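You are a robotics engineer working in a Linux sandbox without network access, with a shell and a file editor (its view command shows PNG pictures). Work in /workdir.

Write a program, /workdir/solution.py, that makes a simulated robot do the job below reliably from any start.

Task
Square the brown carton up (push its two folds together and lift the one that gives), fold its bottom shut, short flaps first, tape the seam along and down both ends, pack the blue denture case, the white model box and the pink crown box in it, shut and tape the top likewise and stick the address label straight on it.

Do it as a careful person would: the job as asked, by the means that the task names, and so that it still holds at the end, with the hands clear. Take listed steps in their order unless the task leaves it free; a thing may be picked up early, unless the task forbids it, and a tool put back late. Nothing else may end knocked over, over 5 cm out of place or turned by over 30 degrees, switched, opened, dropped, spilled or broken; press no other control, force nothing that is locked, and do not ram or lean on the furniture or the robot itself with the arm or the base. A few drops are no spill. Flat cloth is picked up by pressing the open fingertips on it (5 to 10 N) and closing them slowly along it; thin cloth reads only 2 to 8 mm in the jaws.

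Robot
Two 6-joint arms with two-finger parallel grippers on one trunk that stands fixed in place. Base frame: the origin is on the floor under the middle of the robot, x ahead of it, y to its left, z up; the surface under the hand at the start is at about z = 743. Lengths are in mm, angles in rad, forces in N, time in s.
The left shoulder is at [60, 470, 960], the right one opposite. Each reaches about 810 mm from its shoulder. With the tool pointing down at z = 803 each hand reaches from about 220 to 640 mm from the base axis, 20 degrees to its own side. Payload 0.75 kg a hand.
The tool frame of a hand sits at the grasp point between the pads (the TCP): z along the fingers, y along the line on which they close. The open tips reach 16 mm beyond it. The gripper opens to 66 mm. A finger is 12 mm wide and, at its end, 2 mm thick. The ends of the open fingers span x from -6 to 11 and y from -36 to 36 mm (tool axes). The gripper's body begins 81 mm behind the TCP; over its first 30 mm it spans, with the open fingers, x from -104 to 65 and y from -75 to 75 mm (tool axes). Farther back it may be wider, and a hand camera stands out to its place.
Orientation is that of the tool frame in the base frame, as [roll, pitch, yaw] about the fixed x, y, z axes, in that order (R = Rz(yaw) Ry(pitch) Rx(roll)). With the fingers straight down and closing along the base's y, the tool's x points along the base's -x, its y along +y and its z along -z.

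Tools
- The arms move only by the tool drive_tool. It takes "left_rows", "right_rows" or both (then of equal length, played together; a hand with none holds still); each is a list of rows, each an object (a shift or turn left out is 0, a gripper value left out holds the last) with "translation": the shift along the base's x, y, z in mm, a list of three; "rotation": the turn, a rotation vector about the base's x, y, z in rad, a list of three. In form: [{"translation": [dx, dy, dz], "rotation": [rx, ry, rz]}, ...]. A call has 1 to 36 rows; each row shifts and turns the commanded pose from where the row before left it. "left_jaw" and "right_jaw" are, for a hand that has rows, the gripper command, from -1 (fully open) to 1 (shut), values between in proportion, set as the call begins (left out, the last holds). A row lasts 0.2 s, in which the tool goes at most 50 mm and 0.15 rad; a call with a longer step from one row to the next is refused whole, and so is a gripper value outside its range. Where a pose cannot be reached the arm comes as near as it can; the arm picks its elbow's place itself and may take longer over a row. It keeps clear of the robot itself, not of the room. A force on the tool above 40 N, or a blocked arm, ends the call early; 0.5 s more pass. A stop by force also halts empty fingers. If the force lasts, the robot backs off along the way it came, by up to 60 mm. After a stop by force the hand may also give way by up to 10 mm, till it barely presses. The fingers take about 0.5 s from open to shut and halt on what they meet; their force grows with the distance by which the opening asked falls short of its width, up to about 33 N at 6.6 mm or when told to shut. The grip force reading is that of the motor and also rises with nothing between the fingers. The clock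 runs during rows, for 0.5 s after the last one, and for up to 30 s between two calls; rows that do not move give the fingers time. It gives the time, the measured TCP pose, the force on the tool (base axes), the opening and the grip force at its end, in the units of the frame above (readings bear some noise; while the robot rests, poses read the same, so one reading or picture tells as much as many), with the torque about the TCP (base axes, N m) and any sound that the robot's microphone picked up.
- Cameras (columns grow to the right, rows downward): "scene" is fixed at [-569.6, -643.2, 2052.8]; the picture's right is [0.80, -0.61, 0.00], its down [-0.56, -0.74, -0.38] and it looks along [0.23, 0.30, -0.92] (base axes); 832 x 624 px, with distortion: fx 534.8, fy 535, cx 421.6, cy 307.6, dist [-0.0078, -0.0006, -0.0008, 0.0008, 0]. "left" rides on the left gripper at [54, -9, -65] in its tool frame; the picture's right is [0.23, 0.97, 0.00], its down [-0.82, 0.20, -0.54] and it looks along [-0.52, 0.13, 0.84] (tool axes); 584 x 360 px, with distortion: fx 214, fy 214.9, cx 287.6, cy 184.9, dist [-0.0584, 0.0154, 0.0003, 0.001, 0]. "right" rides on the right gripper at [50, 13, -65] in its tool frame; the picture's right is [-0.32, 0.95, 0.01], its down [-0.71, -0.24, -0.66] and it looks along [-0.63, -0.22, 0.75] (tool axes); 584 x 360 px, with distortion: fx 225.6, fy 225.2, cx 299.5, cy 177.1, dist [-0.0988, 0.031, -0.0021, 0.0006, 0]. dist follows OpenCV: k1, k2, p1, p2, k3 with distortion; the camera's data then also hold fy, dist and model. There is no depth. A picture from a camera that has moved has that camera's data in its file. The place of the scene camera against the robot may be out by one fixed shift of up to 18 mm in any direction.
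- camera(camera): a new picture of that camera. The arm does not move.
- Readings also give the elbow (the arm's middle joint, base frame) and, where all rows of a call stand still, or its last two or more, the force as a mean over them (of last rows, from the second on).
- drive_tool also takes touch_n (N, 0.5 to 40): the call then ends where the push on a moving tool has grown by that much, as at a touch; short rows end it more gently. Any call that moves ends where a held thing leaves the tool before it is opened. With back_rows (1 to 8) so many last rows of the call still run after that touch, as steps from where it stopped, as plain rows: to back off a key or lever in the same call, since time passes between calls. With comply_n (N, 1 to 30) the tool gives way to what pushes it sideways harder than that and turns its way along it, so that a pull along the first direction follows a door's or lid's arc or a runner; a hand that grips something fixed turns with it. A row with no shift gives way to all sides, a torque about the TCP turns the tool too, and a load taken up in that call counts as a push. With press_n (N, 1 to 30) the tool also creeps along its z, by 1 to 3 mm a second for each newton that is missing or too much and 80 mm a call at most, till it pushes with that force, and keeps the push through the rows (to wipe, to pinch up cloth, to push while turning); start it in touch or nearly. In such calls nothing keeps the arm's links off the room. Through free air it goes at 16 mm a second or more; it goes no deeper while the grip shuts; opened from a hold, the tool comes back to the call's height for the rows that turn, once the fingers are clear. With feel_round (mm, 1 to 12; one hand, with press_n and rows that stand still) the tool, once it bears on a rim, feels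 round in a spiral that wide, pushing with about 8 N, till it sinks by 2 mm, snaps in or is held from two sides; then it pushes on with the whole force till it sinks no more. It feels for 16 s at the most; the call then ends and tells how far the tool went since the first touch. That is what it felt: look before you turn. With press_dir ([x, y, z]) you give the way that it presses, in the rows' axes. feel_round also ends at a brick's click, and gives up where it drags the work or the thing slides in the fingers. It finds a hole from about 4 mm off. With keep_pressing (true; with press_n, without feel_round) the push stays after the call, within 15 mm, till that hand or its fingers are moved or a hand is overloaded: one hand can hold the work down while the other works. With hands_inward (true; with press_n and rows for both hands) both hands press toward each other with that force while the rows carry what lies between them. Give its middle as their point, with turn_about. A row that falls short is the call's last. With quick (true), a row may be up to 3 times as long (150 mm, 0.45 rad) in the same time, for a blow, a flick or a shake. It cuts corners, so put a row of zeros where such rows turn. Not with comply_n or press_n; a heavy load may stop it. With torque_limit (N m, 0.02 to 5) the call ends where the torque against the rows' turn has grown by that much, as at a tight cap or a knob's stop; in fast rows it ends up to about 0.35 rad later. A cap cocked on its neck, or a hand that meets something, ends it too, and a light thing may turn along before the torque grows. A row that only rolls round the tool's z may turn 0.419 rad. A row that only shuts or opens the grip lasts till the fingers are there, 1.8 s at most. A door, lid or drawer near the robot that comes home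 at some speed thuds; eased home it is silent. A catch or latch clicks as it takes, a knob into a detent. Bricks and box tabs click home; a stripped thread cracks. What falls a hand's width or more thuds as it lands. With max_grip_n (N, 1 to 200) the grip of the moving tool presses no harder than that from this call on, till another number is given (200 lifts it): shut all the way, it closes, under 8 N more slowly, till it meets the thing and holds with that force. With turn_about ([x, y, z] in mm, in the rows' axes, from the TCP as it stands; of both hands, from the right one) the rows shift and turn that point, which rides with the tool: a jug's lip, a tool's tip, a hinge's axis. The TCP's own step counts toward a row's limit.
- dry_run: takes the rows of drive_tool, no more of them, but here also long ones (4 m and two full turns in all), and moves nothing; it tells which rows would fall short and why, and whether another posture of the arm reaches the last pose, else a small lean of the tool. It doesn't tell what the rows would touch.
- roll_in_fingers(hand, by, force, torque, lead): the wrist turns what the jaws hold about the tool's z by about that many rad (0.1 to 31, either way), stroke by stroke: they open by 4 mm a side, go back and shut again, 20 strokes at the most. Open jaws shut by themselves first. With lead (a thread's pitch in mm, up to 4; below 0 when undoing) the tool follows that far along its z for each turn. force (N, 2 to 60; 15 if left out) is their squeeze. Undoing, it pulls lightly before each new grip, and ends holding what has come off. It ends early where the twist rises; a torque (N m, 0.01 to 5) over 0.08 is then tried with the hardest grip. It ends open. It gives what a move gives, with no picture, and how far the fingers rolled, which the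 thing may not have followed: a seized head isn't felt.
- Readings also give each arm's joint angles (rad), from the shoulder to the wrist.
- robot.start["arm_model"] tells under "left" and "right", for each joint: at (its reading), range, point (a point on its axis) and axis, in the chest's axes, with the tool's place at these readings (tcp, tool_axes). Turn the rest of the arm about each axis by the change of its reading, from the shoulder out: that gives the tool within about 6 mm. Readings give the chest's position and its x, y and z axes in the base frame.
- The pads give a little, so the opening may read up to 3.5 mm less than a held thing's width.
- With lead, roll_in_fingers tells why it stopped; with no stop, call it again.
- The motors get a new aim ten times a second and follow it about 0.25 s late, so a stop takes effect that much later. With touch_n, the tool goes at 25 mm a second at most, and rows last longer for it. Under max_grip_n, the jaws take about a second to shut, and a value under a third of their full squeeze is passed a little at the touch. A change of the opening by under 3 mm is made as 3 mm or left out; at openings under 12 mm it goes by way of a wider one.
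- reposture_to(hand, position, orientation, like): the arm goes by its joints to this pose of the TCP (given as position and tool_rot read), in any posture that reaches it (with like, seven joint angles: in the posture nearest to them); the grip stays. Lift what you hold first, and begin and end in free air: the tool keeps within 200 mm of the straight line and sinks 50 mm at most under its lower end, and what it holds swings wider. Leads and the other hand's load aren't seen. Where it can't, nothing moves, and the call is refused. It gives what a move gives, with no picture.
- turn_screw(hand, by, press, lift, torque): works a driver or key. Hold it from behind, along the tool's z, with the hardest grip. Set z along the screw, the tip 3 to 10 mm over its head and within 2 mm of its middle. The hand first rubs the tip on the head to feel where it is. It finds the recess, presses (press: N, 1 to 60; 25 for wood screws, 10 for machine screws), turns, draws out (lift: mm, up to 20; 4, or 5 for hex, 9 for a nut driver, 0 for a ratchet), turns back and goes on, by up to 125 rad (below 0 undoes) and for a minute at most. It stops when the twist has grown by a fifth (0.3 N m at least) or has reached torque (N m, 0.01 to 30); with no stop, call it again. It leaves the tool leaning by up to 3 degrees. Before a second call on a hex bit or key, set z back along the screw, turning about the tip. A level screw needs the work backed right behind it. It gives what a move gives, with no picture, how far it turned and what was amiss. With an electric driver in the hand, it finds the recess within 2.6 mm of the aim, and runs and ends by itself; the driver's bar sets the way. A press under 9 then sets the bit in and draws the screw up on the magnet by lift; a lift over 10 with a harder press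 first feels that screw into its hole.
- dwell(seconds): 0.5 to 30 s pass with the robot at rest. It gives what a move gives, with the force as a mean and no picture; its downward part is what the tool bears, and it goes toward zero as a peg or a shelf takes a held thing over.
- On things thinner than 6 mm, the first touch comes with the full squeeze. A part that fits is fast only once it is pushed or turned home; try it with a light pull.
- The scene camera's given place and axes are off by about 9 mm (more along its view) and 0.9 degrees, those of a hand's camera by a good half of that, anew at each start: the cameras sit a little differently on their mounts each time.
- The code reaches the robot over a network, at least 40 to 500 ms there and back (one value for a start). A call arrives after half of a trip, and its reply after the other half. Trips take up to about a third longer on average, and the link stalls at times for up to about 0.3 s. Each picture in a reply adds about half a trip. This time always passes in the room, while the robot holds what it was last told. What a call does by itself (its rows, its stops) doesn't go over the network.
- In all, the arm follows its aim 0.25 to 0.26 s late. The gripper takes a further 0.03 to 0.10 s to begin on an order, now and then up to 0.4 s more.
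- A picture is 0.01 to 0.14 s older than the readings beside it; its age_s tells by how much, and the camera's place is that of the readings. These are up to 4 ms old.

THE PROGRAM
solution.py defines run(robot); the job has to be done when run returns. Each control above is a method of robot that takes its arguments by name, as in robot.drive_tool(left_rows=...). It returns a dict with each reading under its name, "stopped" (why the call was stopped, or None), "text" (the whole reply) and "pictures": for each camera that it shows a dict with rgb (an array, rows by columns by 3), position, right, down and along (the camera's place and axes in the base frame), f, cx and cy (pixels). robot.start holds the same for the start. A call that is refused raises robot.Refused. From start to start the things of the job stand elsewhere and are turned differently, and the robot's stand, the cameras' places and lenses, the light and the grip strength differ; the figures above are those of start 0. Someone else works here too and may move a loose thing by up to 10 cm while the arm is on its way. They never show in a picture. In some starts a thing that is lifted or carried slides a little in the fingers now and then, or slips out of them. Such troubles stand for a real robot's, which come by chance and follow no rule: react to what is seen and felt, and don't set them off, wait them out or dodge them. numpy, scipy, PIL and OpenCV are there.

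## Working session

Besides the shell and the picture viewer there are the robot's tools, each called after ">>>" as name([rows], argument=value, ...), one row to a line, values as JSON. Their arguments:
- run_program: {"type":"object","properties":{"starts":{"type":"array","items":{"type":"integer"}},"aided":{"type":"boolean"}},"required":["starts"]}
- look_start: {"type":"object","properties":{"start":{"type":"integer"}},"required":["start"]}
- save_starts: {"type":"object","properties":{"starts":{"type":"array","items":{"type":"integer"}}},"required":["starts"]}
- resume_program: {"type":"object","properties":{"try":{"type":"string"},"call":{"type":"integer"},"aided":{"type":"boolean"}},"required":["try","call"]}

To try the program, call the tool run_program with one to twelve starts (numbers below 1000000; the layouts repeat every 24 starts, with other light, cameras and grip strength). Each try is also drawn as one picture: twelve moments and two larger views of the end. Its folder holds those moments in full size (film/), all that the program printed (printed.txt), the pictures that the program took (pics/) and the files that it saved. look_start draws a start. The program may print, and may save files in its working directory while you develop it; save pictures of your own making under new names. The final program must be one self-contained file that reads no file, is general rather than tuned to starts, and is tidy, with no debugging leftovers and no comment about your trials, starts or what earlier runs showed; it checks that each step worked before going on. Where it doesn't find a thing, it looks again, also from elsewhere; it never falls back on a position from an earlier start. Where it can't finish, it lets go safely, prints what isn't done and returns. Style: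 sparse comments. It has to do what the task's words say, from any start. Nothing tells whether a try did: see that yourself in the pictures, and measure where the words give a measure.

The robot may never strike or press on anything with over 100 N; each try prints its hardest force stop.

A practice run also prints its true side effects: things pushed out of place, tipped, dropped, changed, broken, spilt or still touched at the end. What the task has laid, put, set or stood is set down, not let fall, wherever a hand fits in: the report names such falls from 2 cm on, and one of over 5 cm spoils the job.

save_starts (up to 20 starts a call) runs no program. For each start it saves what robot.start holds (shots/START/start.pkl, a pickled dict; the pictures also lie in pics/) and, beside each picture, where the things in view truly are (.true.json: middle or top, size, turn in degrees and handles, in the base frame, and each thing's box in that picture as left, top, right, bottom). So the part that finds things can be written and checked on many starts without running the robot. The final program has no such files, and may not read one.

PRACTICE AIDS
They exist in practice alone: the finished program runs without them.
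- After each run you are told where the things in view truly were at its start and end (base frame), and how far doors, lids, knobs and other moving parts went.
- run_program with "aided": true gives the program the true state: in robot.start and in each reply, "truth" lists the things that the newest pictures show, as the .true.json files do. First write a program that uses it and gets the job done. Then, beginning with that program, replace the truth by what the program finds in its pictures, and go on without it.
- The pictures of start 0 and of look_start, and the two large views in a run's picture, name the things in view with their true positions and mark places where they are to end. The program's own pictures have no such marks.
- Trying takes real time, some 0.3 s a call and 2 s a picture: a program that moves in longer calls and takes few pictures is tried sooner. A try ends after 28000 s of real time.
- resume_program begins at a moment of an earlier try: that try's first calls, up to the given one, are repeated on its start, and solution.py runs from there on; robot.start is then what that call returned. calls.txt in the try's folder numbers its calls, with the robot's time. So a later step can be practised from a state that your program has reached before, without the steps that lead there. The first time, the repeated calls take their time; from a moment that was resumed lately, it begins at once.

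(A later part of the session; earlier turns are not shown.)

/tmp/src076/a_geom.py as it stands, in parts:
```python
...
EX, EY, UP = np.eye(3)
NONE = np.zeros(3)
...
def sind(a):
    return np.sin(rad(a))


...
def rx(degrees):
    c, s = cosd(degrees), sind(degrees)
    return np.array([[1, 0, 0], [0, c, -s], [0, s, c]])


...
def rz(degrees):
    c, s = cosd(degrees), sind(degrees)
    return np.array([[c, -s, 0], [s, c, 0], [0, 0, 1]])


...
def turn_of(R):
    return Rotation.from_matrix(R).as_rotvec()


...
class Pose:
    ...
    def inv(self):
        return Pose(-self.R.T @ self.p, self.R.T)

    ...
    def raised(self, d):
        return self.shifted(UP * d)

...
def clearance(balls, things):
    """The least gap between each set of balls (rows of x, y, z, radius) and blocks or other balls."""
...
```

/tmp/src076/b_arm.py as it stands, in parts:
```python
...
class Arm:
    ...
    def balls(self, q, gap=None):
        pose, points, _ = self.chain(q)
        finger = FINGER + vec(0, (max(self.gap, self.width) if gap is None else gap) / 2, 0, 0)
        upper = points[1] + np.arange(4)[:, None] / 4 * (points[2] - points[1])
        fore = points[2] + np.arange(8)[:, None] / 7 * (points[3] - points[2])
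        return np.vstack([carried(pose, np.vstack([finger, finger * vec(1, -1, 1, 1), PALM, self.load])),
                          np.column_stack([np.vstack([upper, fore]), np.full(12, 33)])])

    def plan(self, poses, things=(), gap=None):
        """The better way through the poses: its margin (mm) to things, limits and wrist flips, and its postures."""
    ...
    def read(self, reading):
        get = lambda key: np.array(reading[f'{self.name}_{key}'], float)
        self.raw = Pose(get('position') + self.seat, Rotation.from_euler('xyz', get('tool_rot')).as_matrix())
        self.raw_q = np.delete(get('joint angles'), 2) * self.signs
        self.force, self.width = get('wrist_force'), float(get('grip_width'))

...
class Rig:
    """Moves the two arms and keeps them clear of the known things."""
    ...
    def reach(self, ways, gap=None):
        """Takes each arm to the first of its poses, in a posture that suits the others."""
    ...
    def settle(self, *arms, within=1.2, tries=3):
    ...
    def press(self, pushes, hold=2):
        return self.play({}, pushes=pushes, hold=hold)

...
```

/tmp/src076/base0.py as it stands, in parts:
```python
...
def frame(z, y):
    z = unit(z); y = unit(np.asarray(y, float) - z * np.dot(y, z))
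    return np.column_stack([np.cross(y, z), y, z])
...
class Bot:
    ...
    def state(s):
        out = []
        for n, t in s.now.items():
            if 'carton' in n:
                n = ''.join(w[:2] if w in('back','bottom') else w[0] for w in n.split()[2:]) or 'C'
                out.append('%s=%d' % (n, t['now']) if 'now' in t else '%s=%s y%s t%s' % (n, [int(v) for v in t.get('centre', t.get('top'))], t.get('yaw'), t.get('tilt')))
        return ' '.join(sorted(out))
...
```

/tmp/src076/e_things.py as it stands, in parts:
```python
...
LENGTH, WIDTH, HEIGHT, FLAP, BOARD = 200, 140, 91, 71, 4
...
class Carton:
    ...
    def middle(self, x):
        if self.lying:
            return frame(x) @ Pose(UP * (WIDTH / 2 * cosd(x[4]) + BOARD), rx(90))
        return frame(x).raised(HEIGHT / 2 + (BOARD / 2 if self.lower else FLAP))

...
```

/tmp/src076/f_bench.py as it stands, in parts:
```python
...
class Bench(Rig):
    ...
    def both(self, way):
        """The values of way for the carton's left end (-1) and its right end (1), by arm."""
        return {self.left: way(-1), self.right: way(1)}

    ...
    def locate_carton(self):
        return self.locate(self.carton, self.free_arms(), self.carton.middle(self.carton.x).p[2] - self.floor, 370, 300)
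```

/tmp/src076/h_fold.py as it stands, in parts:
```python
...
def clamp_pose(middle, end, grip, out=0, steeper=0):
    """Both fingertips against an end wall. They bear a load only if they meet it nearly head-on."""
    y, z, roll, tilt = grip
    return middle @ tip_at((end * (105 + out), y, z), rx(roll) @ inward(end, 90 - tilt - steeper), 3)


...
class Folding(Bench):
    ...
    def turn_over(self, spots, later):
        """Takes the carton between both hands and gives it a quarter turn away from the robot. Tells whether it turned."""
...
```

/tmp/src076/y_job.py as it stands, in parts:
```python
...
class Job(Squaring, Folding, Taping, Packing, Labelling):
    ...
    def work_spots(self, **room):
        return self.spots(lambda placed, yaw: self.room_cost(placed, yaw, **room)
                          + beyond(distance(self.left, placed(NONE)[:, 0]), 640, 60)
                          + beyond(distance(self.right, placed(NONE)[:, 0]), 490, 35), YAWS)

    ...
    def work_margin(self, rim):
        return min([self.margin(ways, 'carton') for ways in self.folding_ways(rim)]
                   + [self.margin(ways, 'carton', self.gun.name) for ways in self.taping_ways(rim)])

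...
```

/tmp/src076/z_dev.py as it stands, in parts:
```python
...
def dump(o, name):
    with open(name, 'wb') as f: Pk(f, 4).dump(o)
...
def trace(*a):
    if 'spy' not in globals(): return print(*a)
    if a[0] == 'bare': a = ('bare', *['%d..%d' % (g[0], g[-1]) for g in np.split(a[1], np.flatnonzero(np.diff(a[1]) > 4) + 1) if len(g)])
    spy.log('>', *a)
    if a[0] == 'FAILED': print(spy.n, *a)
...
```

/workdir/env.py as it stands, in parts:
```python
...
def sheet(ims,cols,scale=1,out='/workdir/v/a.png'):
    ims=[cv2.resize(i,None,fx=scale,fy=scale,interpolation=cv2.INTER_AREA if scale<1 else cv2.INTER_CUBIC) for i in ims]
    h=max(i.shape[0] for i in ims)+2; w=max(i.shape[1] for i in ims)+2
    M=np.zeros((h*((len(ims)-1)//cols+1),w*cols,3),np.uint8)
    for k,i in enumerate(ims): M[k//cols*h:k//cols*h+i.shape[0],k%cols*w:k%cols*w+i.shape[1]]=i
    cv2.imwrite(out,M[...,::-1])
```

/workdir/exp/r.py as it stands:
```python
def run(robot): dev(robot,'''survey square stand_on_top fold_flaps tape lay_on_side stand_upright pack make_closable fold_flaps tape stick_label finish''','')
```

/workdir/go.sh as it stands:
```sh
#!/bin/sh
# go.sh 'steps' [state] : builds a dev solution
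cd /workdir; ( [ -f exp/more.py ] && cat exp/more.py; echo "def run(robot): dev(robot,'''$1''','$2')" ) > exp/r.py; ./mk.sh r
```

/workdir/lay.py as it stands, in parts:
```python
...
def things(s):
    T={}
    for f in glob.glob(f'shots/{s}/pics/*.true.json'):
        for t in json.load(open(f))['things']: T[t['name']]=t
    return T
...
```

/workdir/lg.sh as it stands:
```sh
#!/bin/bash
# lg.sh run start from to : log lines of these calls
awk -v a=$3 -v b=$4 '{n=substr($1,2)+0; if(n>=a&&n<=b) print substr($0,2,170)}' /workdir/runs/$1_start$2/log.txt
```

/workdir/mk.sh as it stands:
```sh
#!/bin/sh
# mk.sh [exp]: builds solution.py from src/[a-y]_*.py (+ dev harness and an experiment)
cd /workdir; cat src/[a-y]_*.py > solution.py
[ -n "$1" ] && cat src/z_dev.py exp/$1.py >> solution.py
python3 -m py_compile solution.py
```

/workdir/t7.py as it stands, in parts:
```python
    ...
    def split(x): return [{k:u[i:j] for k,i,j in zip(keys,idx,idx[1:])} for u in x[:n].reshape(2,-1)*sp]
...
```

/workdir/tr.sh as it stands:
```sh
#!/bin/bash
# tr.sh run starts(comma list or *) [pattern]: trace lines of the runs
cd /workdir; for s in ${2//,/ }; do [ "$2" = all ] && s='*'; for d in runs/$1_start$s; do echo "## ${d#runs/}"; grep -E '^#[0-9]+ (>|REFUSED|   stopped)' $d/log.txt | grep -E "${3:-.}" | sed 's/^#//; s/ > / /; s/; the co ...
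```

```bash
cd /workdir && ./lg.sh 076 10 193 214; ./lg.sh 076 8 431 441; ls runs/076_start10 | tr '\n' ' '; cat env.py t1.py | head -60
```

```text
193 clamp:1459 L tip -101,0,209 lag -1,2,-1 push 0,0,0 F 1,-0,2 w60
194 clamp:1459 L tip -113,8,182 lag 4,-4,-1 push 0,0,0 F 2,2,3 w60
195 clamp:1459 L tip -120,-8,172 lag -1,3,-1 push 0,0,0 F 2,1,2 w60
196 clamp:1459 R tip 170,92,273 lag 1,-0,-1 push 0,0,0 F -1,-0,3 w60
197 clamp:1459 R tip 174,118,246 lag -2,-2,-3 push 0,0,0 F -1,0,2 w60
198 clamp:1459 R tip 134,-5,172 lag -2,-1,-1 push 0,0,0 F -1,0,2 w60
199 clamp:1460 L tip -113,-4,114 lag 1,-1,-3 push 0,0,0 F -4,-4,3 w60 R tip 125,-4,113 lag -2,-2,-2 push 0,0,0 F -1,-5,4 w60
200 clamp:1461 L tip -112,-5,111 lag 0,-0,0 push 0,0,0 F -5,-4,4 w60 R tip 125,-6,110 lag -1,0,1 push 0,0,0 F 1,1,2 w60
201 clamp:1462 L tip -101,-5,113 lag 2,-0,-2 push 0,0,0 F -8,-6,4 w60 R tip 115,-3,111 lag -4,-2,1 push 0,0,0 F 1,-5,3 w60
202 clamp:1465 L tip -97,-9,114 lag -2,3,-3 push 4,-0,-0 F -10,-3,4 w60 R tip 112,-4,111 lag -1,-1,0 push -4,0,0 F 5,-2,3 w60
203 clamp:1465 L tip -105,-4,193 lag -1,5,2 push 4,-0,-0 F -5,-2,-6 w60 R tip 103,-0,196 lag -0,-1,-0 push -4,0,0 F 5,0,-4 w60
204 clamp:1465 L tip -128,8,218 lag -2,5,-0 push 4,-0,0 F -9,-6,2 w60 R tip 81,8,216 lag -1,-1,1 push -4,0,-0 F 5,-7,2 w60
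205 clamp:1465 L tip -143,11,144 lag -2,1,-9 push 4,-0,0 F -8,-3,6 w60 R tip 65,8,140 lag -0,-5,-5 push -4,0,-0 F 6,-4,5 w60
206 clamp:1465 L tip -143,12,131 lag -1,0,-8 push 4,-0,0 F -7,-3,5 w60 R tip 63,5,124 lag 1,-2,-1 push -4,0,-0 F 4,-7,4 w60
207 clamp:1467 L tip -145,11,126 lag 0,1,-3 push 0,0,0 F 2,-0,2 w60 R tip 67,6,122 lag -2,-3,1 push 0,0,0 F -1,-4,1 w60
208 clamp:1468 L tip -178,11,212 lag 1,3,1 push 0,0,0 F 0,-1,-3 w60 R tip 99,3,213 lag -2,-2,0 push 0,0,0 F 1,-1,-4 w60
209 look:1217 L tip -113,116,354 lag 2,1,-2 push 0,0,0 F 1,2,-3 w66
210 look:1217 L tip -134,109,370 lag -0,2,-6 push 0,0,0 F 5,3,-2 w66
211 look:1217 L tip -200,-89,343 lag 2,0,-2 push 0,0,0 F 2,2,-2 w66
212 look:1217 R tip 64,147,505 lag -2,-1,-4 push 0,0,0 F -2,7,2 w66
213 look:1217 R tip 75,139,520 lag -3,-1,-4 push 0,0,0 F -3,7,-1 w66
214 look:1217 R tip 89,127,496 lag -2,-1,-3 push 0,0,0 F -3,5,-1 w66
431 > see carton 318 -115 734 -74 -0 0 0 0 0 0.52 C=[324, -115, 880] y-73 t180 fb=90 kb=90 lb=89 lw=89 rb=89
431 > == lay_on_side cpu 72
431 > turn to [380.   0.] -94 -15
432 clamp:1459 L tip -28,-50,252 lag 2,0,-2 push 0,0,0 F 10,1,0 w60
433 clamp:1459 L tip -45,-49,244 lag 1,-1,-2 push 0,0,0 F 8,-0,-2 w60
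434 clamp:1459 L tip -128,-18,176 lag 1,-1,-4 push 0,0,0 F -0,0,2 w60
435 clamp:1459 R tip 161,151,220 lag -2,-1,-0 push 0,0,0 F -3,1,2 w60
436 clamp:1459 R tip 170,155,185 lag -2,-2,-0 push 0,0,0 F -1,0,3 w60
437 clamp:1459 R tip 128,-20,170 lag -2,0,2 push 0,0,0 F -0,2,2 w60
438    left hand out of reach, approached as far as the arm can: row 1 (row 1: the arm would meet the robot's body; short by 6.0 mm and 0.017 rad)
438 clamp:1460 L tip -123,-19,151 lag 4,1,-39 push 0,0,0 F 2,-1,4 w60 R tip 124,-21,141 lag -5,3,-29 push 0,0,0 F -2,-4,4 w60
438 > trouble out of reach ['<lambda>', 'clamp', 'move']
439 attempt:1251 L tip -123,-19,152 lag -0,0,-1 push 0,0,0 F 2,-1,-6 w60 R tip 125,-19,143 lag -0,-2,-2 push 0,0,0 F -1,-2,1 w60
440 attempt:1251 L tip -124,-20,268 lag 0,1,-8 push 0,0,0 F -1,-0,-4 w60 R tip 125,-15,251 lag -1,-5,-0 push 0,0,0 F -1,-1,-4 w60
441 look:1217 L tip -93,-36,260 lag 1,1,-9 push 0,0,0 F -1,-0,-5 w66
118.pkl 192.pkl calls.txt fail.pkl film film.png log.txt pics printed.txt solution.py v123.pkl v135.pkl v147.pkl v159.pkl v192.pkl v218.pkl v223.pkl v228.pkl v244.pkl v271.pkl v276.pkl v281.pkl v297.pkl v323.pkl v328.pkl views.pkl import glob as _g
for _f in sorted(_g.glob('/workdir/src/[a-z]_*.py')): exec(compile(open(_f).read(),_f,'exec'))
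def sheet(ims,cols,scale=1,out='/workdir/v/a.png'):
    ims=[cv2.resize(i,None,fx=scale,fy=scale,interpolation=cv2.INTER_AREA if scale<1 else cv2.INTER_CUBIC) for i in ims]
    h=max(i.shape[0] for i in ims)+2; w=max(i.shape[1] for i in ims)+2
    M=np.zeros((h*((len(ims)-1)//cols+1),w*cols,3),np.uint8)
    for k,i in enumerate(ims): M[k//cols*h:k//cols*h+i.shape[0],k%cols*w:k%cols*w+i.shape[1]]=i
    cv2.imwrite(out,M[...,::-1])
exec(open('env.py').read())
def draw(v,O,x,col=(255,0,0),k=2):
    im=cv2.resize(v.rgb,None,fx=k,fy=k,interpolation=cv2.INTER_CUBIC)
    for w,_,_,px,_ in O.seen(x):
        if w is v:
            for p in px: cv2.circle(im,tuple(np.rint((p+.5)*k-.5).astype(int).tolist()),1,col,-1)
    return im
def crop(v,O,x,k=3,r=40):
    c=np.clip(v.project(np.mean([b.pose.p for b in O.shape(x)],0))[0],r,np.array(v.size)-r).astype(int); return draw(v,O,x,k=k)[(c[1]-r)*k:(c[1]+r)*k,(c[0]-r)*k:(c[0]+r)*k]
def plan_view(job,polys=(),k=.36):
    im=cv2.resize(np.where(job.space>0,200,90).astype(np.uint8).T[::-1,::-1].copy(),None,fx=5*k,fy=5*k,interpolation=0); im=np.dstack([im]*3).copy()
    P=lambda p:np.rint((vec(AREA[1][1],AREA[1][0])-np.array(p)[...,1::-1])*k).astype(np.int32)
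    for n,ts in job.things.items():
        for t in ts:
            if n in('table','stand'): continue
            if isinstance(t,Block): cv2.polylines(im,[cv2.convexHull(P(t.corners))],True,(120,60,0) if n=='carton' else (0,0,255))
            else: [cv2.circle(im,tuple(p.tolist()),1,(255,0,255)) for p in P(t)]
    for p,c in polys: cv2.polylines(im,[P(p)],True,c)
    return im
def why(a,poses):
    poses=filled(poses)
    for q in a.ik(poses[0]):
        t=[q]
        for p in poses[1:]: t.append(a.ik(p,t[-1]))
        r=[a.room(q) for q in t]; i=int(np.argmin(r)); print('  ',a.name,'room %.2f at %d/%d'%(r[i],i,len(t)),deg(t[i]).round(),'first',deg(t[0]).round()[3:],'last',deg(t[-1]).round()[3:],'jump %.2f'%abs(np.diff(t,axis=0)).max(initial=0))
```

```bash
cd /workdir && ls runs/076_start10/film; grep -E '^ *(20[1-8]|25[3-9]|30[5-9]|31[0-2])\b' runs/076_start10/calls.txt | cut -c1-60; ./lg.sh 076 10 253 260;  ./lg.sh 076 10 306 312; for s in 15 22; do grep -m6 'clamp:146[57]' runs/076_start$s/log.txt | cut -c1-170; done
```

```text
00_0s.png
01_25s.png
02_50s.png
03_73s.png
04_100s.png
05_135s.png
06_182s.png
07_271s.png
08_336s.png
09_418s.png
10_520s.png
11_637s.png
201 383.3 s drive_tool
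202 384.5 s drive_tool
203 386.6 s drive_tool
204 389.1 s drive_tool
205 391.6 s drive_tool
206 393.3 s drive_tool
207 394.6 s drive_tool
208 396.9 s drive_tool
253 485.4 s drive_tool
254 486.6 s drive_tool
255 487.9 s drive_tool
256 490.0 s drive_tool
257 492.5 s drive_tool
258 495.0 s drive_tool
259 496.6 s drive_tool
305 588.3 s drive_tool
306 589.6 s drive_tool
307 590.9 s drive_tool
308 593.0 s drive_tool
309 595.5 s drive_tool
310 598.0 s drive_tool
311 599.7 s drive_tool
312 601.1 s drive_tool
253 clamp:1461 L tip -111,-6,113 lag -1,1,-2 push 0,0,0 F -5,-1,4 w60 R tip 125,-4,111 lag -1,-1,-0 push 0,0,0 F 0,-4,3 w60
254 clamp:1462 L tip -98,-8,113 lag -1,2,-2 push 0,0,0 F -8,-3,6 w60 R tip 116,-2,110 lag -5,-3,1 push 0,0,0 F 1,-5,4 w60
255 clamp:1465 L tip -97,-9,114 lag -2,4,-3 push 4,-0,-0 F -9,-2,3 w60 R tip 112,-3,111 lag -1,-2,0 push -4,0,0 F 6,1,2 w60
256 clamp:1465 L tip -98,5,196 lag -1,3,-0 push 4,-0,-0 F -5,-1,-7 w60 R tip 111,1,195 lag 0,-1,0 push -4,0,0 F 6,-1,-4 w60
257 clamp:1465 L tip -93,39,216 lag 0,3,2 push 4,-1,0 F -8,-4,1 w60 R tip 114,14,218 lag 1,-1,-0 push -4,1,-0 F 5,-7,2 w60
258 clamp:1465 L tip -87,54,144 lag -0,2,-8 push 4,-1,0 F -9,-3,6 w60 R tip 119,15,142 lag -2,-4,-7 push -4,1,-0 F 3,-6,5 w60
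259 clamp:1465 L tip -86,55,132 lag -1,0,-9 push 4,-1,0 F -8,-2,7 w60 R tip 119,14,127 lag -1,-2,-4 push -4,1,-0 F 4,-6,5 w60
260 clamp:1467 L tip -89,55,125 lag 1,0,-1 push 0,0,0 F 1,-1,2 w60 R tip 119,13,124 lag -1,-1,-1 push 0,0,0 F -1,-6,4 w60
306 clamp:1462 L tip -99,-7,112 lag -0,2,-1 push 0,0,0 F -7,-3,6 w60 R tip 117,-2,111 lag -6,-3,-0 push 0,0,0 F 2,-4,3 w60
307 clamp:1465 L tip -97,-10,112 lag -2,4,-1 push 4,-0,-0 F -9,-2,2 w60 R tip 112,-3,113 lag -1,-3,-1 push -4,0,0 F 5,0,3 w60
308 clamp:1465 L tip -97,3,193 lag -1,4,2 push 4,-0,-0 F -5,-0,-7 w60 R tip 111,2,196 lag -1,-1,-1 push -4,0,0 F 5,0,-5 w60
309 clamp:1465 L tip -95,33,217 lag -0,4,0 push 4,-0,0 F -10,-5,0 w60 R tip 113,14,218 lag 0,1,-1 push -4,0,-0 F 4,-7,2 w60
310 clamp:1465 L tip -90,47,143 lag -2,2,-8 push 4,-1,0 F -8,-3,6 w60 R tip 118,19,140 lag -2,-2,-5 push -4,1,-0 F 5,-6,5 w60
311 clamp:1465 L tip -89,47,132 lag -2,1,-9 push 4,-1,0 F -8,-3,6 w60 R tip 117,19,125 lag -2,-2,-2 push -4,1,-0 F 4,-6,4 w60
312 clamp:1467 L tip -92,48,127 lag 0,0,-3 push 0,0,0 F 0,0,3 w60 R tip 118,17,123 lag -2,-1,0 push 0,0,0 F -0,-5,1 w60
#190 clamp:1465 L tip -99,-8,111 lag 0,2,0 push 4,-0,-0 F -10,-1,2 w60 R tip 110,-5,111 lag 0,-1,0 push -4,0,0 F 5,-3,4 w60
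#191 clamp:1465 L tip -101,1,195 lag -1,2,1 push 4,-0,-0 F -6,-1,-6 w60 R tip 108,1,193 lag -0,0,3 push -4,0,0 F 7,-2,-5 w60
#192 clamp:1465 L tip -111,19,217 lag -0,3,0 push 4,-0,0 F -12,-5,2 w60 R tip 99,16,214 lag 0,1,4 push -4,0,-0 F 5,-8,0 w60
#193 clamp:1465 L tip -116,22,138 lag -0,2,-3 push 4,-0,0 F -12,-4,5 w60 R tip 94,17,132 lag -0,1,3 push -4,0,-0 F 6,-6,4 w60
#194 clamp:1465 L tip -116,24,128 lag -0,1,-5 push 4,-0,0 F -13,-4,6 w60 R tip 94,19,122 lag 0,-1,1 push -4,0,-0 F 5,-8,6 w60
#195 clamp:1467 L tip -116,24,126 lag 0,1,-3 push 0,0,0 F 1,-0,1 w60 R tip 94,19,119 lag -0,-0,4 push 0,0,0 F -1,-3,3 w60
#190 clamp:1465 L tip -97,-8,113 lag -1,2,-2 push 4,-0,-0 F -11,-6,4 w60 R tip 112,-3,108 lag -1,-3,3 push -4,0,0 F 9,-2,-0 w60
#191 clamp:1465 L tip -96,-0,195 lag -0,2,0 push 4,0,-0 F -7,-2,-5 w60 R tip 114,12,192 lag -1,-0,4 push -4,-0,0 F 7,-1,-5 w60
#192 clamp:1465 L tip -94,19,217 lag 0,1,1 push 4,1,0 F -10,-8,2 w60 R tip 113,58,212 lag -0,-0,6 push -4,-1,-0 F 6,-7,1 w60
#193 clamp:1465 L tip -92,20,139 lag -0,1,-4 push 4,1,0 F -8,-6,5 w60 R tip 110,78,132 lag 0,-0,4 push -4,-1,-0 F 7,-6,4 w60
#194 clamp:1465 L tip -92,21,127 lag -0,0,-3 push 4,1,0 F -11,-7,5 w60 R tip 111,78,120 lag -1,0,3 push -4,-1,-0 F 8,-5,4 w60
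#195 clamp:1467 L tip -92,22,127 lag 0,-0,-3 push 0,0,0 F 1,1,3 w60 R tip 111,79,120 lag -0,-1,4 push 0,0,0 F 1,-1,3 w60
```

```bash
cd /workdir && ls exp; cat exp/more.py 2>/dev/null; cat > exp/more.py <<'E'
def watch(job, fn, cams=('left','right')):
    mv = Rig.move
    def move(s, *a, **k):
        r = mv(s, *a, **k)
        if traceback.extract_stack()[-2].name in fn.split(','):
            for c in cams: cv2.imwrite('w%d_%s.png' % (spy.n + 1, c), spy.camera(camera=c)['pictures'][c]['rgb'][..., ::-1])
            spy.now = {k: spy.T[k] for k in spy.fresh}; trace('watch', spy.state())
        return r
    Rig.move = move
Job.watch = watch
def once(s): s.turn_over(s.work_spots(), lambda spot: s.work_margin(spot.raised(HEIGHT + FLAP)))
Job.once = once
E
./go.sh 'watch("clamp") once' 076_start10/192
```

```text
e1.py
e10.py
e11.py
e12.py
e13.py
e14.py
e15.py
e16.py
e17.py
e18.py
e19.py
e2.py
e20.py
e21.py
e22.py
e23.py
e24.py
e25.py
e26.py
e27.py
e28.py
e29.py
e3.py
e30.py
e31.py
e32.py
e33.py
e4.py
e5.py
e6.py
e7.py
e8.py
e9.py
h3.py
r.py
r1.py
s1.py
```

>>> resume_program(try="076_start10", call=192, aided=true)

```text
start 10: the program ran to its end; ended at 434 s after 47 calls; force stops 0; side effects: none; picture: runs/077_start10/film.png
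truly, at the start (base frame, mm): brown carton middle [435.0, 3.0, 732.0], turned -58.0 degrees; blue denture case middle [470.0, 315.0, 748.0], turned 81.0 degrees; brown carton inside top [401.0, -18.0, 804.0], turned -58.0 degrees; white model box middle [346.0, 183.0, 752.0], turned 146.0 degrees; pink crown box middle [483.0, 221.0, 742.0], turned 80.0 degrees; address label middle [595.0, 197.0, 805.0], turned -59.0 degrees; brass thumb nut middle [484.0, 576.0, 852.0], turned -63.0 degrees; new pink lower denture middle [409.0, 446.0, 740.0], turned -110.0 degrees; articulator top plate middle [429.0, 607.0, 848.0], turned -63.0 degrees; blue upper cast middle [409.0, 597.0, 828.0], turned -63.0 degrees; pink upper denture middle [404.0, 594.0, 801.0], turned -63.0 degrees; brown carton left bottom flap middle [353.0, -12.0, 738.0], turned to 0.0 degrees (shut 90.0, open 0.0); brown carton front bottom flap middle [366.0, -40.0, 732.0], turned to 0.0 degrees (shut 90.0, open 0.0); cracked brown lower denture middle [404.0, 594.0, 782.0], turned -63.0 degrees; label feeder middle [618.0, 211.0, 768.0], turned -59.0 degrees; brass thumb nut middle [436.0, 669.0, 852.0], turned -63.0 degrees
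truly, at the end (base frame, mm): brown carton middle [384.0, -79.0, 732.0], turned -67.0 degrees; blue denture case middle [470.0, 315.0, 748.0], turned 81.0 degrees; white model box middle [346.0, 183.0, 752.0], turned 146.0 degrees; pink crown box middle [483.0, 221.0, 742.0], turned 80.0 degrees; address label middle [595.0, 197.0, 805.0], turned -59.0 degrees; brown carton back bottom flap middle [325.0, -149.0, 869.0], turned to 0.0 degrees (shut 90.0, open 0.0); brown carton back wall middle [400.0, -117.0, 869.0], turned to 107.2 degrees (shut 90.0, open 0.0); brown carton back top flap middle [475.0, -86.0, 869.0], turned to -0.0 degrees (shut 90.0, open 0.0); brown carton left wall middle [353.0, -5.0, 801.0], turned to 72.8 degrees (shut 90.0, open 0.0); brown carton left bottom flap middle [281.0, -35.0, 801.0], turned to 0.0 degrees (shut 90.0, open 0.0); brown carton left top flap middle [424.0, 25.0, 801.0], turned to 1.2 degrees (shut 90.0, open 0.0); brown carton right bottom flap middle [360.0, -222.0, 800.0], turned to 0.0 degrees (shut 90.0, open 0.0); brown carton right wall middle [432.0, -192.0, 800.0], turned to 72.8 degrees (shut 90.0, open 0.0); brown carton right top flap middle [503.0, -162.0, 800.0], turned to 0.2 degrees (shut 90.0, open 0.0); brown carton front bottom flap middle [309.0, -111.0, 732.0], turned to 0.2 degrees (shut 90.0, open 0.0); brown carton front top flap middle [459.0, -48.0, 733.0], turned to 1.2 degrees (shut 90.0, open 0.0)
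truly, parts that move: brown carton left bottom flap turns from 90 (shut) to 0 (open) degrees: 0 at the start, 0 to 0 on the way, 0 at the end; brown carton front bottom flap turns from 90 (shut) to 0 (open) degrees: 0 at the start, 0 to 0.2 on the way, 0.2 at the end; brown carton left wall turns from 90 (shut) to 0 (open) degrees: 2 at the start, 2 to 135 on the way, 72.8 at the end; brown carton left top flap turns from 90 (shut) to 0 (open) degrees: 0 at the start, 0 to 1.2 on the way, 1.2 at the end; brown carton front top flap turns from 90 (shut) to 0 (open) degrees: 0 at the start, 0 to 8.9 on the way, 1.2 at the end; brown carton back bottom flap turns from 90 (shut) to 0 (open) degrees: 0 at the start, 0 to 0 on the way, 0 at the end; brown carton back wall turns from 90 (shut) to 0 (open) degrees: 178 at the start, 45 to 178 on the way, 107.2 at the end; brown carton back top flap turns from 90 (shut) to 0 (open) degrees: 0 at the start, -0.1 to 0 on the way, -0 at the end
```

```bash
cd /workdir && ./tr.sh 077 10 watch; python3 - <<'E'
exec(open('env.py').read())
import glob
f=sorted(glob.glob('runs/077_start10/w*.png')); print(len(f))
sheet([cv2.imread(x)[...,::-1] for x in f[4:12]],2,.85)
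E
```

```text
## 077_start10
192 == watch("clamp") cpu 1
201 watch C=[430, -120, 732] y-78 t0 lw=80
205 watch C=[431, -122, 732] y-78 t0 lw=81
208 watch C=[432, -135, 732] y-77 t0 lw=88
211 watch C=[408, -131, 816] y-77 t15 lw=86
214 watch C=[401, -98, 826] y-77 t24 lw=81
217 watch C=[356, -86, 818] y-77 t53 ft=8 lw=76
220 watch C=[358, -86, 820] y-76 t55 ft=8 lw=74
224 watch C=[384, -79, 732] y-67 t0 lw=72
16
```

View /workdir/v/a.png

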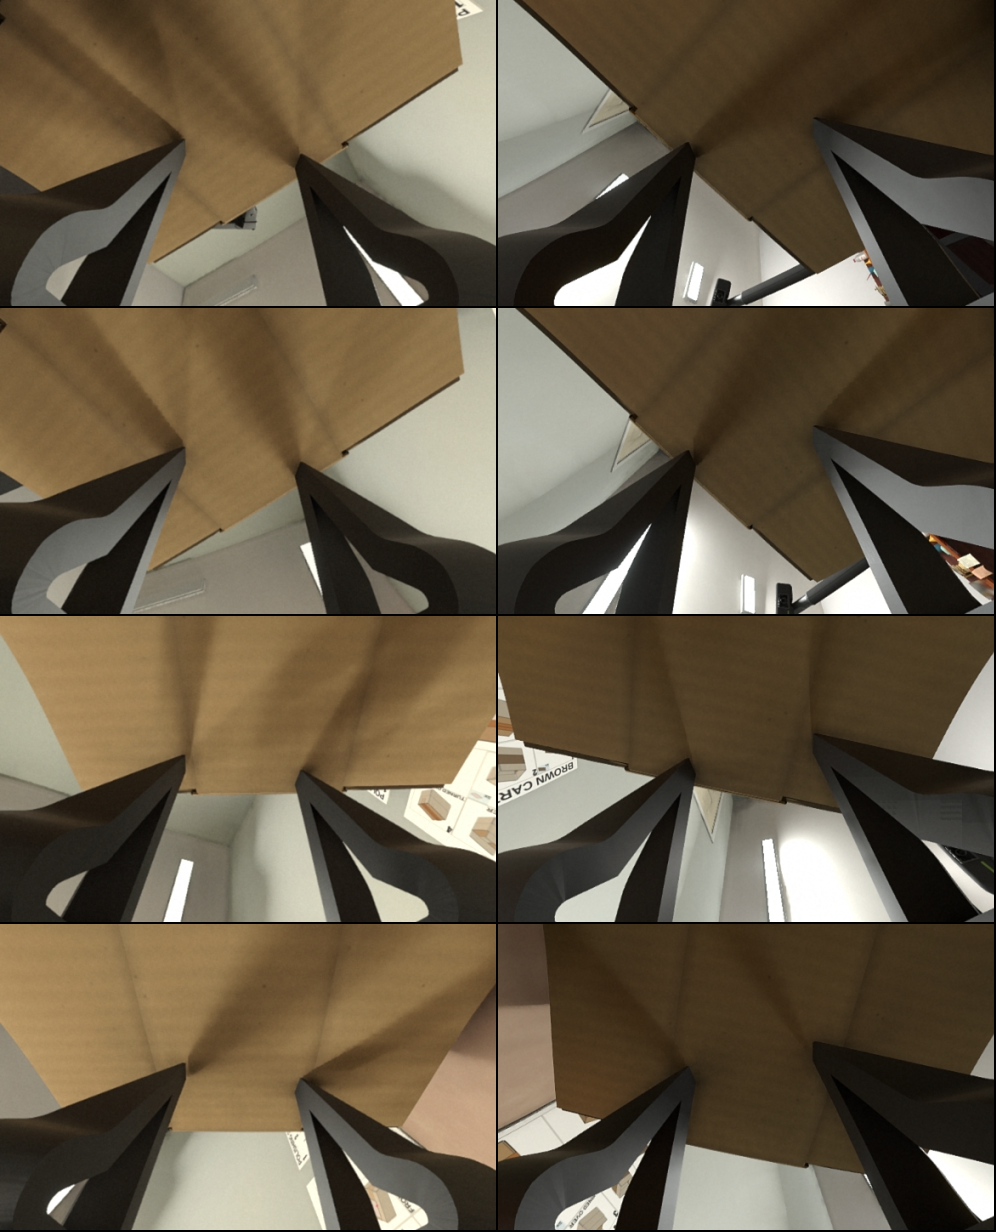

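```bash
cd /workdir; cat >> exp/more.py <<'E'
def trial(s, gap, force, toe, y=-5, z=38):
    c = s.carton; start = frame(c.x) @ Pose(EX * sind(c.x[4]) * z); h = c.middle(c.x).p[2] - s.floor
    def hand(st, e, out=0, steep=0):
        p = clamp_pose(st, e, (y, z, 45, 12), out, steep); tip = Pose(p @ (3, 0, 16), st.R @ rx(45))
        return tip @ Pose(R=rz(-e * toe)) @ tip.inv() @ p
    s0 = start.raised(h); st = [s0, s0.raised(12), s0.raised(55)] + [s0.raised(100) @ Pose(R=rx(-a)) for a in (15, 30, 45, 60, 75, 90)]
    s.reach(s.both(lambda e: [hand(s0, e, 22, 16).raised(60)] + [hand(k, e) for k in st]), gap)
    s.move(s.both(lambda e: hand(s0, e, 13, 4))); s.settle(*s.arms, within=2); s.move(s.both(lambda e: hand(s0, e)), 5)
    s.press(s.both(lambda e: -e * force * s0.R[:, 0]))
    s.move(s.both(lambda e: [hand(k, e) for k in st]), 15)
    spy.camera(camera='scene'); t = spy.now.get('brown carton'); a = spy.state()
    if not t: spy.camera(camera='left'); a = spy.state()
    trace('trial', gap, force, toe, y, z, a)
    s.move(s.both(lambda e: [hand(k, e) for k in st[::-1]]), 15); s.press(s.both(lambda e: NONE))
    s.move(s.both(lambda e: [hand(s0, e, 15, 6), hand(s0, e, 32, 18).raised(90)]), 15); s.locate_carton()
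Job.trial = trial
E
./go.sh 'trial(34,4.5,0) trial(34,7,0) trial(60,4.5,1.5) trial(60,7,0) trial(18,7,0) trial(34,7,3) trial(34,7,-1) trial(18,7,-1) trial(18,7,-2,-20,38) trial(34,7,-2,-16,38) trial(60,4.5,0)' 076_start10/192
```

```text
(no output)
```

>>> resume_program(try="076_start10", call=192, aided=true)

```text
start 10: the program ran to its end; ended at 594 s after 107 calls; force stops 0; side effects: none; picture: runs/078_start10/film.png
truly, at the start (base frame, mm): brown carton middle [435.0, 3.0, 732.0], turned -58.0 degrees; blue denture case middle [470.0, 315.0, 748.0], turned 81.0 degrees; brown carton inside top [401.0, -18.0, 804.0], turned -58.0 degrees; white model box middle [346.0, 183.0, 752.0], turned 146.0 degrees; pink crown box middle [483.0, 221.0, 742.0], turned 80.0 degrees; address label middle [595.0, 197.0, 805.0], turned -59.0 degrees; brass thumb nut middle [484.0, 576.0, 852.0], turned -63.0 degrees; new pink lower denture middle [409.0, 446.0, 740.0], turned -110.0 degrees; articulator top plate middle [429.0, 607.0, 848.0], turned -63.0 degrees; blue upper cast middle [409.0, 597.0, 828.0], turned -63.0 degrees; pink upper denture middle [404.0, 594.0, 801.0], turned -63.0 degrees; brown carton left bottom flap middle [353.0, -12.0, 738.0], turned to 0.0 degrees (shut 90.0, open 0.0); brown carton front bottom flap middle [366.0, -40.0, 732.0], turned to 0.0 degrees (shut 90.0, open 0.0); cracked brown lower denture middle [404.0, 594.0, 782.0], turned -63.0 degrees; label feeder middle [618.0, 211.0, 768.0], turned -59.0 degrees; brass thumb nut middle [436.0, 669.0, 852.0], turned -63.0 degrees
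truly, at the end (base frame, mm): brown carton middle [461.0, -147.0, 755.0], turned -72.0 degrees; blue denture case middle [470.0, 315.0, 748.0], turned 81.0 degrees; white model box middle [346.0, 183.0, 752.0], turned 146.0 degrees; pink crown box middle [483.0, 221.0, 742.0], turned 80.0 degrees; address label middle [595.0, 197.0, 805.0], turned -59.0 degrees; brown carton left top flap middle [490.0, -44.0, 842.0], turned to 0.0 degrees (shut 90.0, open 0.0); brown carton back wall middle [438.0, -181.0, 893.0], turned to 100.6 degrees (shut 90.0, open 0.0); brown carton back bottom flap middle [363.0, -206.0, 874.0], turned to 0.0 degrees (shut 90.0, open 0.0); brown carton left wall middle [418.0, -67.0, 824.0], turned to 79.4 degrees (shut 90.0, open 0.0); brown carton back top flap middle [514.0, -157.0, 911.0], turned to -0.1 degrees (shut 90.0, open 0.0); brown carton left bottom flap middle [346.0, -91.0, 807.0], turned to -0.4 degrees (shut 90.0, open 0.0); brown carton right wall middle [481.0, -261.0, 824.0], turned to 79.4 degrees (shut 90.0, open 0.0); brown carton right bottom flap middle [409.0, -284.0, 806.0], turned to -0.0 degrees (shut 90.0, open 0.0); brown carton right top flap middle [552.0, -237.0, 841.0], turned to 1.5 degrees (shut 90.0, open 0.0); label feeder middle [618.0, 211.0, 768.0], turned -59.0 degrees; brown carton front top flap middle [536.0, -123.0, 774.0], turned to 1.2 degrees (shut 90.0, open 0.0)
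truly, parts that move: brown carton left bottom flap turns from 90 (shut) to 0 (open) degrees: 0 at the start, -0.4 to 0 on the way, -0.4 at the end; brown carton front bottom flap turns from 90 (shut) to 0 (open) degrees: 0 at the start, 0 to 6.3 on the way, 2.6 at the end; brown carton back bottom flap turns from 90 (shut) to 0 (open) degrees: 0 at the start, 0 to 0 on the way, 0 at the end; brown carton back wall turns from 90 (shut) to 0 (open) degrees: 99.6 at the start, 91 to 100.6 on the way, 100.6 at the end; brown carton left wall turns from 90 (shut) to 0 (open) degrees: 80.4 at the start, 79.4 to 89.1 on the way, 79.4 at the end; brown carton right bottom flap turns from 90 (shut) to 0 (open) degrees: -0 at the start, -0 to -0 on the way, -0 at the end; brown carton back top flap turns from 90 (shut) to 0 (open) degrees: -0.1 at the start, -0.1 to -0.1 on the way, -0.1 at the end; brown carton left top flap turns from 90 (shut) to 0 (open) degrees: 0 at the start, 0 to 0 on the way, 0 at the end
299 FAILED trial(60,7,0) the carton is not to be seen ['trial:2348', 'locate_carton:1256', 'locate:1227']
```

```bash
cd /workdir && ./tr.sh 078 10 '> trial|see|FAIL'
```

```text
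## 078_start10
204 trial 34 4.5 0 -5 38 C=[358, -148, 900] y-76 t88 lw=84
216 c 442 -150 732 -79 9 0 0 0 0 0.63 C=[435, -134, 732] y-78 t0 lw=80
228 trial 34 7 0 -5 38 C=[363, -166, 901] y-74 t89 lw=83
240 c 444 -164 732 -78 9 0 0 0 0 0.62 C=[437, -148, 732] y-77 t0 lw=80
253 trial 60 4.5 1.5 -5 38 C=[366, -178, 903] y-75 t91 lw=83
265 c 445 -172 732 -78 5 0 0 0 0 0.62 C=[439, -160, 732] y-76 t0 lw=84
277 trial 60 7 0 -5 38 C=[366, -187, 903] y-74 t90 lw=85
289 c 365 -192 732 -80 11 0 0 0 0 0.23 C=[461, -147, 755] y-72 t13 fb=2 lw=79
294 c 366 -196 732 -78 12 0 0 0 0 0.25 C=[461, -147, 755] y-72 t13 fb=2 lw=79
299 c 438 -171 733 -72 10 0 0 0 0 0.25 C=[461, -147, 755] y-72 t13 lw=79
299 FAILED trial(60,7,0) the carton is not to be seen ['trial:2348', 'locate_carton:1256', 'locate:1227']
```

```bash
cd /workdir; cat >> exp/more.py <<'E'
def probe(s):
    import re
    r = np.random.default_rng(0); out = []
    while len(out) < 260:
        e = r.choice([-1, 1]); a = s.arms[int(e > 0)]
        p = clamp_pose(Pose((r.uniform(230, 380), r.uniform(-100, 100), 800), rz(-90 - e * r.uniform(0, 35))), e, (0, 0, r.uniform(-45, 90), r.uniform(12, 35)))
        m, t = a.plan([a.raw, p.raised(190), p])
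        if m < 5 or clearance(a.balls(t[-1]), s.things['stand']) > 25: continue
        rows = [{'translation': (p.p + 190 * UP - a.aim.p).tolist(), 'rotation': turn_of(p.R @ a.aim.R.T).tolist()}] + [{'translation': [0, 0, -6]}] * 32
        out.append((a.name, p, spy.dry_run(**{a.name + '_rows': rows})['text']))
    dump(out, 'probe.pkl')
Job.probe = probe
E
./go.sh 'probe' 076_start8/431; sed -i 's/^def probe(s):/def probe(s):\n    s.note(spy.start, s.arms); [a.restart() for a in s.arms]/' exp/more.py; ./go.sh 'probe' 076_start8/431; ./tr.sh 076 6 | cut -c1-140; ./tr.sh 076 5 | tail -22 | cut -c1-150;  ./tr.sh 076 0 | grep -v ' c ' | tail -42
```

```text
## 076_start6
118 == survey cpu 31
123 c 301 -310 737 -106 88 0 0 0 0 0.69 C=[317, -238, 742] y-106 t0 lw=2
128 trouble out of reach ['<lambda>', 'unfold', 'make_room', 'slide_flat', 'move']
135 c 346 -294 737 -86 88 0 0 0 0 0.78 C=[337, -220, 742] y-85 t0 lw=2
142 trouble out of reach ['<lambda>', 'unfold', 'make_room', 'slide_flat', 'move']
151 c 370 -289 737 -69 88 0 0 0 0 0.68 C=[341, -220, 742] y-69 t0 lw=2
154 trouble the left arm was held up on its way ['<lambda>', 'unfold', 'make_room', 'slide_flat', 'reach', 'go']
161 c 371 -289 737 -69 88 0 0 0 0 0.73 lw=2
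164 trouble the left arm was held up on its way ['<lambda>', 'unfold', 'make_room', 'slide_flat', 'reach', 'go']
171 c 369 -289 737 -69 88 0 0 0 0 0.70 lw=2
174 trouble the left arm was held up on its way ['<lambda>', 'unfold', 'make_room', 'slide_flat', 'reach', 'go']
181 c 370 -289 737 -69 88 0 0 0 0 0.70 lw=2
184 trouble the left arm was held up on its way ['<lambda>', 'unfold', 'make_room', 'slide_flat', 'reach', 'go']
191 c 370 -289 737 -69 88 0 0 0 0 0.73 lw=2
194 trouble the left arm was held up on its way ['<lambda>', 'unfold', 'make_room', 'slide_flat', 'reach', 'go']
201 c 370 -289 737 -69 88 0 0 0 0 0.72 lw=2
204 trouble the left arm was held up on its way ['<lambda>', 'unfold', 'make_room', 'slide_flat', 'reach', 'go']
211 c 371 -289 737 -69 88 0 0 0 0 0.75 lw=2
211 FAILED square the folds do not give ['square:1385']
123 c 448 -105 748 -87 88 0 0 0 0 0.69 C=[443, -34, 748] y-87 t0 lw=2
135 c 397 -111 748 -77 88 0 0 0 0 0.66 C=[380, -41, 748] y-77 t0 lw=2
168 c 405 -155 748 -77 10 0 0 0 0 0.48 C=[402, -141, 748] y-77 t0 lw=79
168 == square cpu 36
168 turn to [ 440. -120.] -82 9
199 c 451 -118 749 -72 11 0 0 -1 1 0.64 C=[378, -126, 862] y-73 t90 lw=80
199 == stand_on_top cpu 41
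218 c 456 -122 749 -73 1 55 59 -2 2 0.60 C=[385, -141, 862] y-73 t90 lb=54 lw=89 rb=55
250 c 461 -125 748 -74 -0 84 86 40 21 0.66 C=[392, -144, 862] y-74 t90 fb=39 kb=21 lb=84 lw=90 rb=86
269 c 455 -128 748 -69 0 85 87 44 43 0.66 C=[387, -153, 862] y-69 t90 fb=44 kb=42 lb=86 lw=90 rb=86
269 == fold_flaps cpu 52
273 see tape 602 -322 778 15 0.70 [([566.0, -338.0, 775.0], 15.0)]
276 see tape 602 -322 778 15 0.80 [([566.0, -338.0, 775.0], 15.0)]
292 held [ -4.   1.   4. 109.  -1.   0.] 0.56 true swing 111 pry -0 h [ 3. -1. 21.]
292 trouble the right arm does not reach [ 490. -234. 1245.] ['<lambda>', 'tape_ends', 'swing_gun', 'measure_gun', 'guide', 'move']
294 trouble the right arm does not reach [ 480. -241. 1281.] ['<lambda>', 'tape_ends', 'swing_gun', 'measure_gun', 'guide', 'move']
296 trouble the right arm does not reach [ 474. -243. 1272.] ['<lambda>', 'tape_ends', 'swing_gun', 'measure_gun', 'guide', 'move']
297 trouble the right arm does not reach [ 474. -243. 1272.] ['<lambda>', 'tape_ends', 'swing_gun', 'measure_gun', 'guide', 'move']
299 trouble the right arm does not reach [ 215. -363. 1511.] ['<lambda>', 'tape_ends', 'swing_gun', 'measure_gun', 'guide', 'move']
300 trouble the right arm does not reach [ 202. -370. 1512.] ['<lambda>', 'tape_ends', 'swing_gun', 'measure_gun', 'guide', 'move']
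301 trouble the right arm does not reach [ 202. -371. 1511.] ['<lambda>', 'tape_ends', 'swing_gun', 'measure_gun', 'guide', 'move']
302 FAILED tape the tape does not cover the seam ['tape:1810']
269 see tape 562 -431 772 19 0.72 [([528.0, -452.0, 772.0], 18.0)]
286 held [ -2.   2.   3. 119.   0.   1.] 0.56 true swing 120 pry 1 h [-1. -1. 17.]
295 held [ -2.   2.   3. 130.   0.   1.] 0.54 true swing 132 pry -0 h [-2. -1. 17.]
334 bare -144..-112 -96..16 52..68 80..96 112..144
341 held [ -2.   0.   5. 130.   0.   1.] 0.55 true swing 131 pry 0 h [-0. -0. 18.]
358 stick (-114, -43, -4) 1 0
359 up heard: rip, rip
362 stroke again
374 held [ -5.   1.   3. 131.   1.   1.] 0.54 true swing 132 pry 0 h [ 1. -1. 21.]
375 lay 19 [61, 40]
377 REFUSED reposture_to it found no way there; nothing moved
393 see tape 556 -437 771 19 0.58 [([526.0, -456.0, 772.0], 18.0)]
404 bare -96..96 112..144
408 see tape 561 -435 771 19 0.73 [([526.0, -456.0, 772.0], 18.0)]
411 see tape 562 -434 771 19 0.75 [([526.0, -456.0, 772.0], 18.0)]
426 held [ -0.   2.   3. 116.   1.   0.] 0.61 true swing 117 pry 0 h [-3.  0. 17.]
435 held [ -1.   2.   3. 139.   1.   0.] 0.55 true swing 139 pry 0 h [-1. -0. 16.]
473 bare -96..-4 24..72 84..96 112..144
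480 held [ -2.   1.   3. 139.   0.   0.] 0.54 true swing 140 pry 0 h [-1. -1. 18.]
496 stick (-114, -43, -4) 1 0
497 up heard: rip, rip
509 held [ -5.   1.   4. 138.   1.   1.] 0.53 true swing 139 pry 1 h [ 3.  0. 20.]
510 lay 19 [68, 40]
527 see tape 556 -436 771 19 0.57 [([526.0, -455.0, 772.0], 19.0)]
538 bare 76..96 112..144
542 see tape 560 -434 771 19 0.74 [([526.0, -455.0, 772.0], 19.0)]
545 see tape 562 -433 771 19 0.72 [([526.0, -455.0, 772.0], 19.0)]
562 held [  2.   2.   3. 112.   0.   0.] 0.61 true swing 113 pry 0 h [-3. -1. 14.]
571 held [  1.   1.   2. 135.   1.   0.] 0.57 true swing 136 pry 0 h [-4.  0. 15.]
581 trouble the left arm was held up on its way ['<lambda>', 'tape_ends', 'tape_right', 'hold_flaps', 'reach', 'go']
590 held [  1.   1.   3. 135.   1.   0.] 0.55 true swing 136 pry 1 h [-2. -1. 17.]
600 trouble the left arm was held up on its way ['<lambda>', 'tape_ends', 'tape_right', 'hold_flaps', 'reach', 'go']
609 held [  1.   0.   4. 135.   0.   0.] 0.52 true swing 136 pry -0 h [-3. -0. 16.]
627 stick (22, 12, -30) 1 0
633 wall -24 1 heard: rip
640 trouble the left arm was held up on its way ['measure_gun', 'look', 'reach', 'go']
642 lay 19 [65, 40]
644 REFUSED reposture_to it found no way there; nothing moved
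660 see tape 558 -437 771 19 0.59 [([528.0, -456.0, 772.0], 18.0)]
662    stopped in row 19 (left hand): the arm was blocked
663    stopped in row 21 (left hand): the arm was blocked
663 FAILED tape the left arm was held up on its way ['tape:1805', 'bare_spots:1766', 'locate_carton:1256', 'locate:1224', 'look:1217', 'reach:525', 'g
```

>>> resume_program(try="076_start8", call=437)

```text
start 8: the program ran to its end; ended at 1098 s after 260 calls; force stops 0; side effects: none; picture: runs/079_start8/film.png
truly, at the start (base frame, mm): brown carton middle [405.0, -24.0, 736.0], turned -99.0 degrees; blue denture case middle [485.0, 178.0, 755.0], turned 63.0 degrees; brown carton inside top [366.0, -18.0, 808.0], turned -99.0 degrees; white model box middle [387.0, 190.0, 758.0], turned 83.0 degrees; pink crown box middle [571.0, -89.0, 747.0], turned -140.0 degrees; address label middle [641.0, 130.0, 810.0], turned -93.0 degrees; brown carton back bottom flap middle [303.0, -149.0, 745.0], turned to 0.0 degrees (shut 90.0, open 0.0); brown carton back wall middle [383.0, -162.0, 745.0], turned to 178.0 degrees (shut 90.0, open 0.0); brown carton right bottom flap middle [302.0, -180.0, 739.0], turned to -0.0 degrees (shut 90.0, open 0.0); brown carton front bottom flap middle [324.0, -11.0, 736.0], turned to 0.0 degrees (shut 90.0, open 0.0); brown carton left bottom flap middle [333.0, 18.0, 743.0], turned to 0.0 degrees (shut 90.0, open 0.0); brown carton left wall middle [409.0, 6.0, 743.0], turned to 2.0 degrees (shut 90.0, open 0.0); brown carton back top flap middle [464.0, -174.0, 745.0], turned to 0.0 degrees (shut 90.0, open 0.0); brown carton front top flap middle [485.0, -36.0, 736.0], turned to 0.0 degrees (shut 90.0, open 0.0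); brown carton left top flap middle [486.0, -6.0, 743.0], turned to 0.0 degrees (shut 90.0, open 0.0); new pink lower denture middle [558.0, 366.0, 744.0], turned -153.0 degrees
truly, at the end (base frame, mm): brown carton middle [324.0, -115.0, 880.0], turned -73.0 degrees; blue denture case middle [485.0, 178.0, 755.0], turned 63.0 degrees; white model box middle [387.0, 190.0, 758.0], turned 83.0 degrees; pink crown box middle [571.0, -89.0, 747.0], turned -140.0 degrees; address label middle [641.0, 130.0, 810.0], turned -93.0 degrees; brown carton right wall middle [353.0, -213.0, 808.0], turned to 89.8 degrees (shut 90.0, open 0.0); brown carton left wall middle [295.0, -18.0, 808.0], turned to 89.8 degrees (shut 90.0, open 0.0); brown carton right top flap middle [279.0, -235.0, 808.0], turned to -0.0 degrees (shut 90.0, open 0.0); brown carton left top flap middle [221.0, -40.0, 808.0], turned to 0.2 degrees (shut 90.0, open 0.0); brown carton left bottom flap middle [345.0, -40.0, 808.0], turned to 89.9 degrees (shut 90.0, open 0.0); brown carton right bottom flap middle [383.0, -167.0, 808.0], turned to 89.9 degrees (shut 90.0, open 0.0); brown carton front top flap middle [246.0, -139.0, 880.0], turned to 0.4 degrees (shut 90.0, open 0.0); brown carton front bottom flap middle [367.0, -103.0, 844.0], turned to 90.3 degrees (shut 90.0, open 0.0); red tape gun middle [410.0, -347.0, 763.0], turned 20.0 degrees; brown carton back wall middle [324.0, -116.0, 736.0], turned to 90.2 degrees (shut 90.0, open 0.0); brown carton back top flap middle [246.0, -139.0, 737.0], turned to 1.0 degrees (shut 90.0, open 0.0)
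truly, parts that move: brown carton back bottom flap turns from 90 (shut) to 0 (open) degrees: 0 at the start, 0 to 90.3 on the way, 90.3 at the end; brown carton back wall turns from 90 (shut) to 0 (open) degrees: 178 at the start, 45 to 178 on the way, 90.2 at the end; brown carton right bottom flap turns from 90 (shut) to 0 (open) degrees: -0 at the start, -0 to 103.2 on the way, 89.9 at the end; brown carton front bottom flap turns from 90 (shut) to 0 (open) degrees: 0 at the start, -0.1 to 90.3 on the way, 90.3 at the end; brown carton left bottom flap turns from 90 (shut) to 0 (open) degrees: 0 at the start, 0 to 115.2 on the way, 89.9 at the end; brown carton left wall turns from 90 (shut) to 0 (open) degrees: 2 at the start, 2 to 135 on the way, 89.8 at the end; brown carton back top flap turns from 90 (shut) to 0 (open) degrees: 0 at the start, -1.4 to 2 on the way, 1 at the end; brown carton front top flap turns from 90 (shut) to 0 (open) degrees: 0 at the start, -0.6 to 2.8 on the way, 0.4 at the end
```

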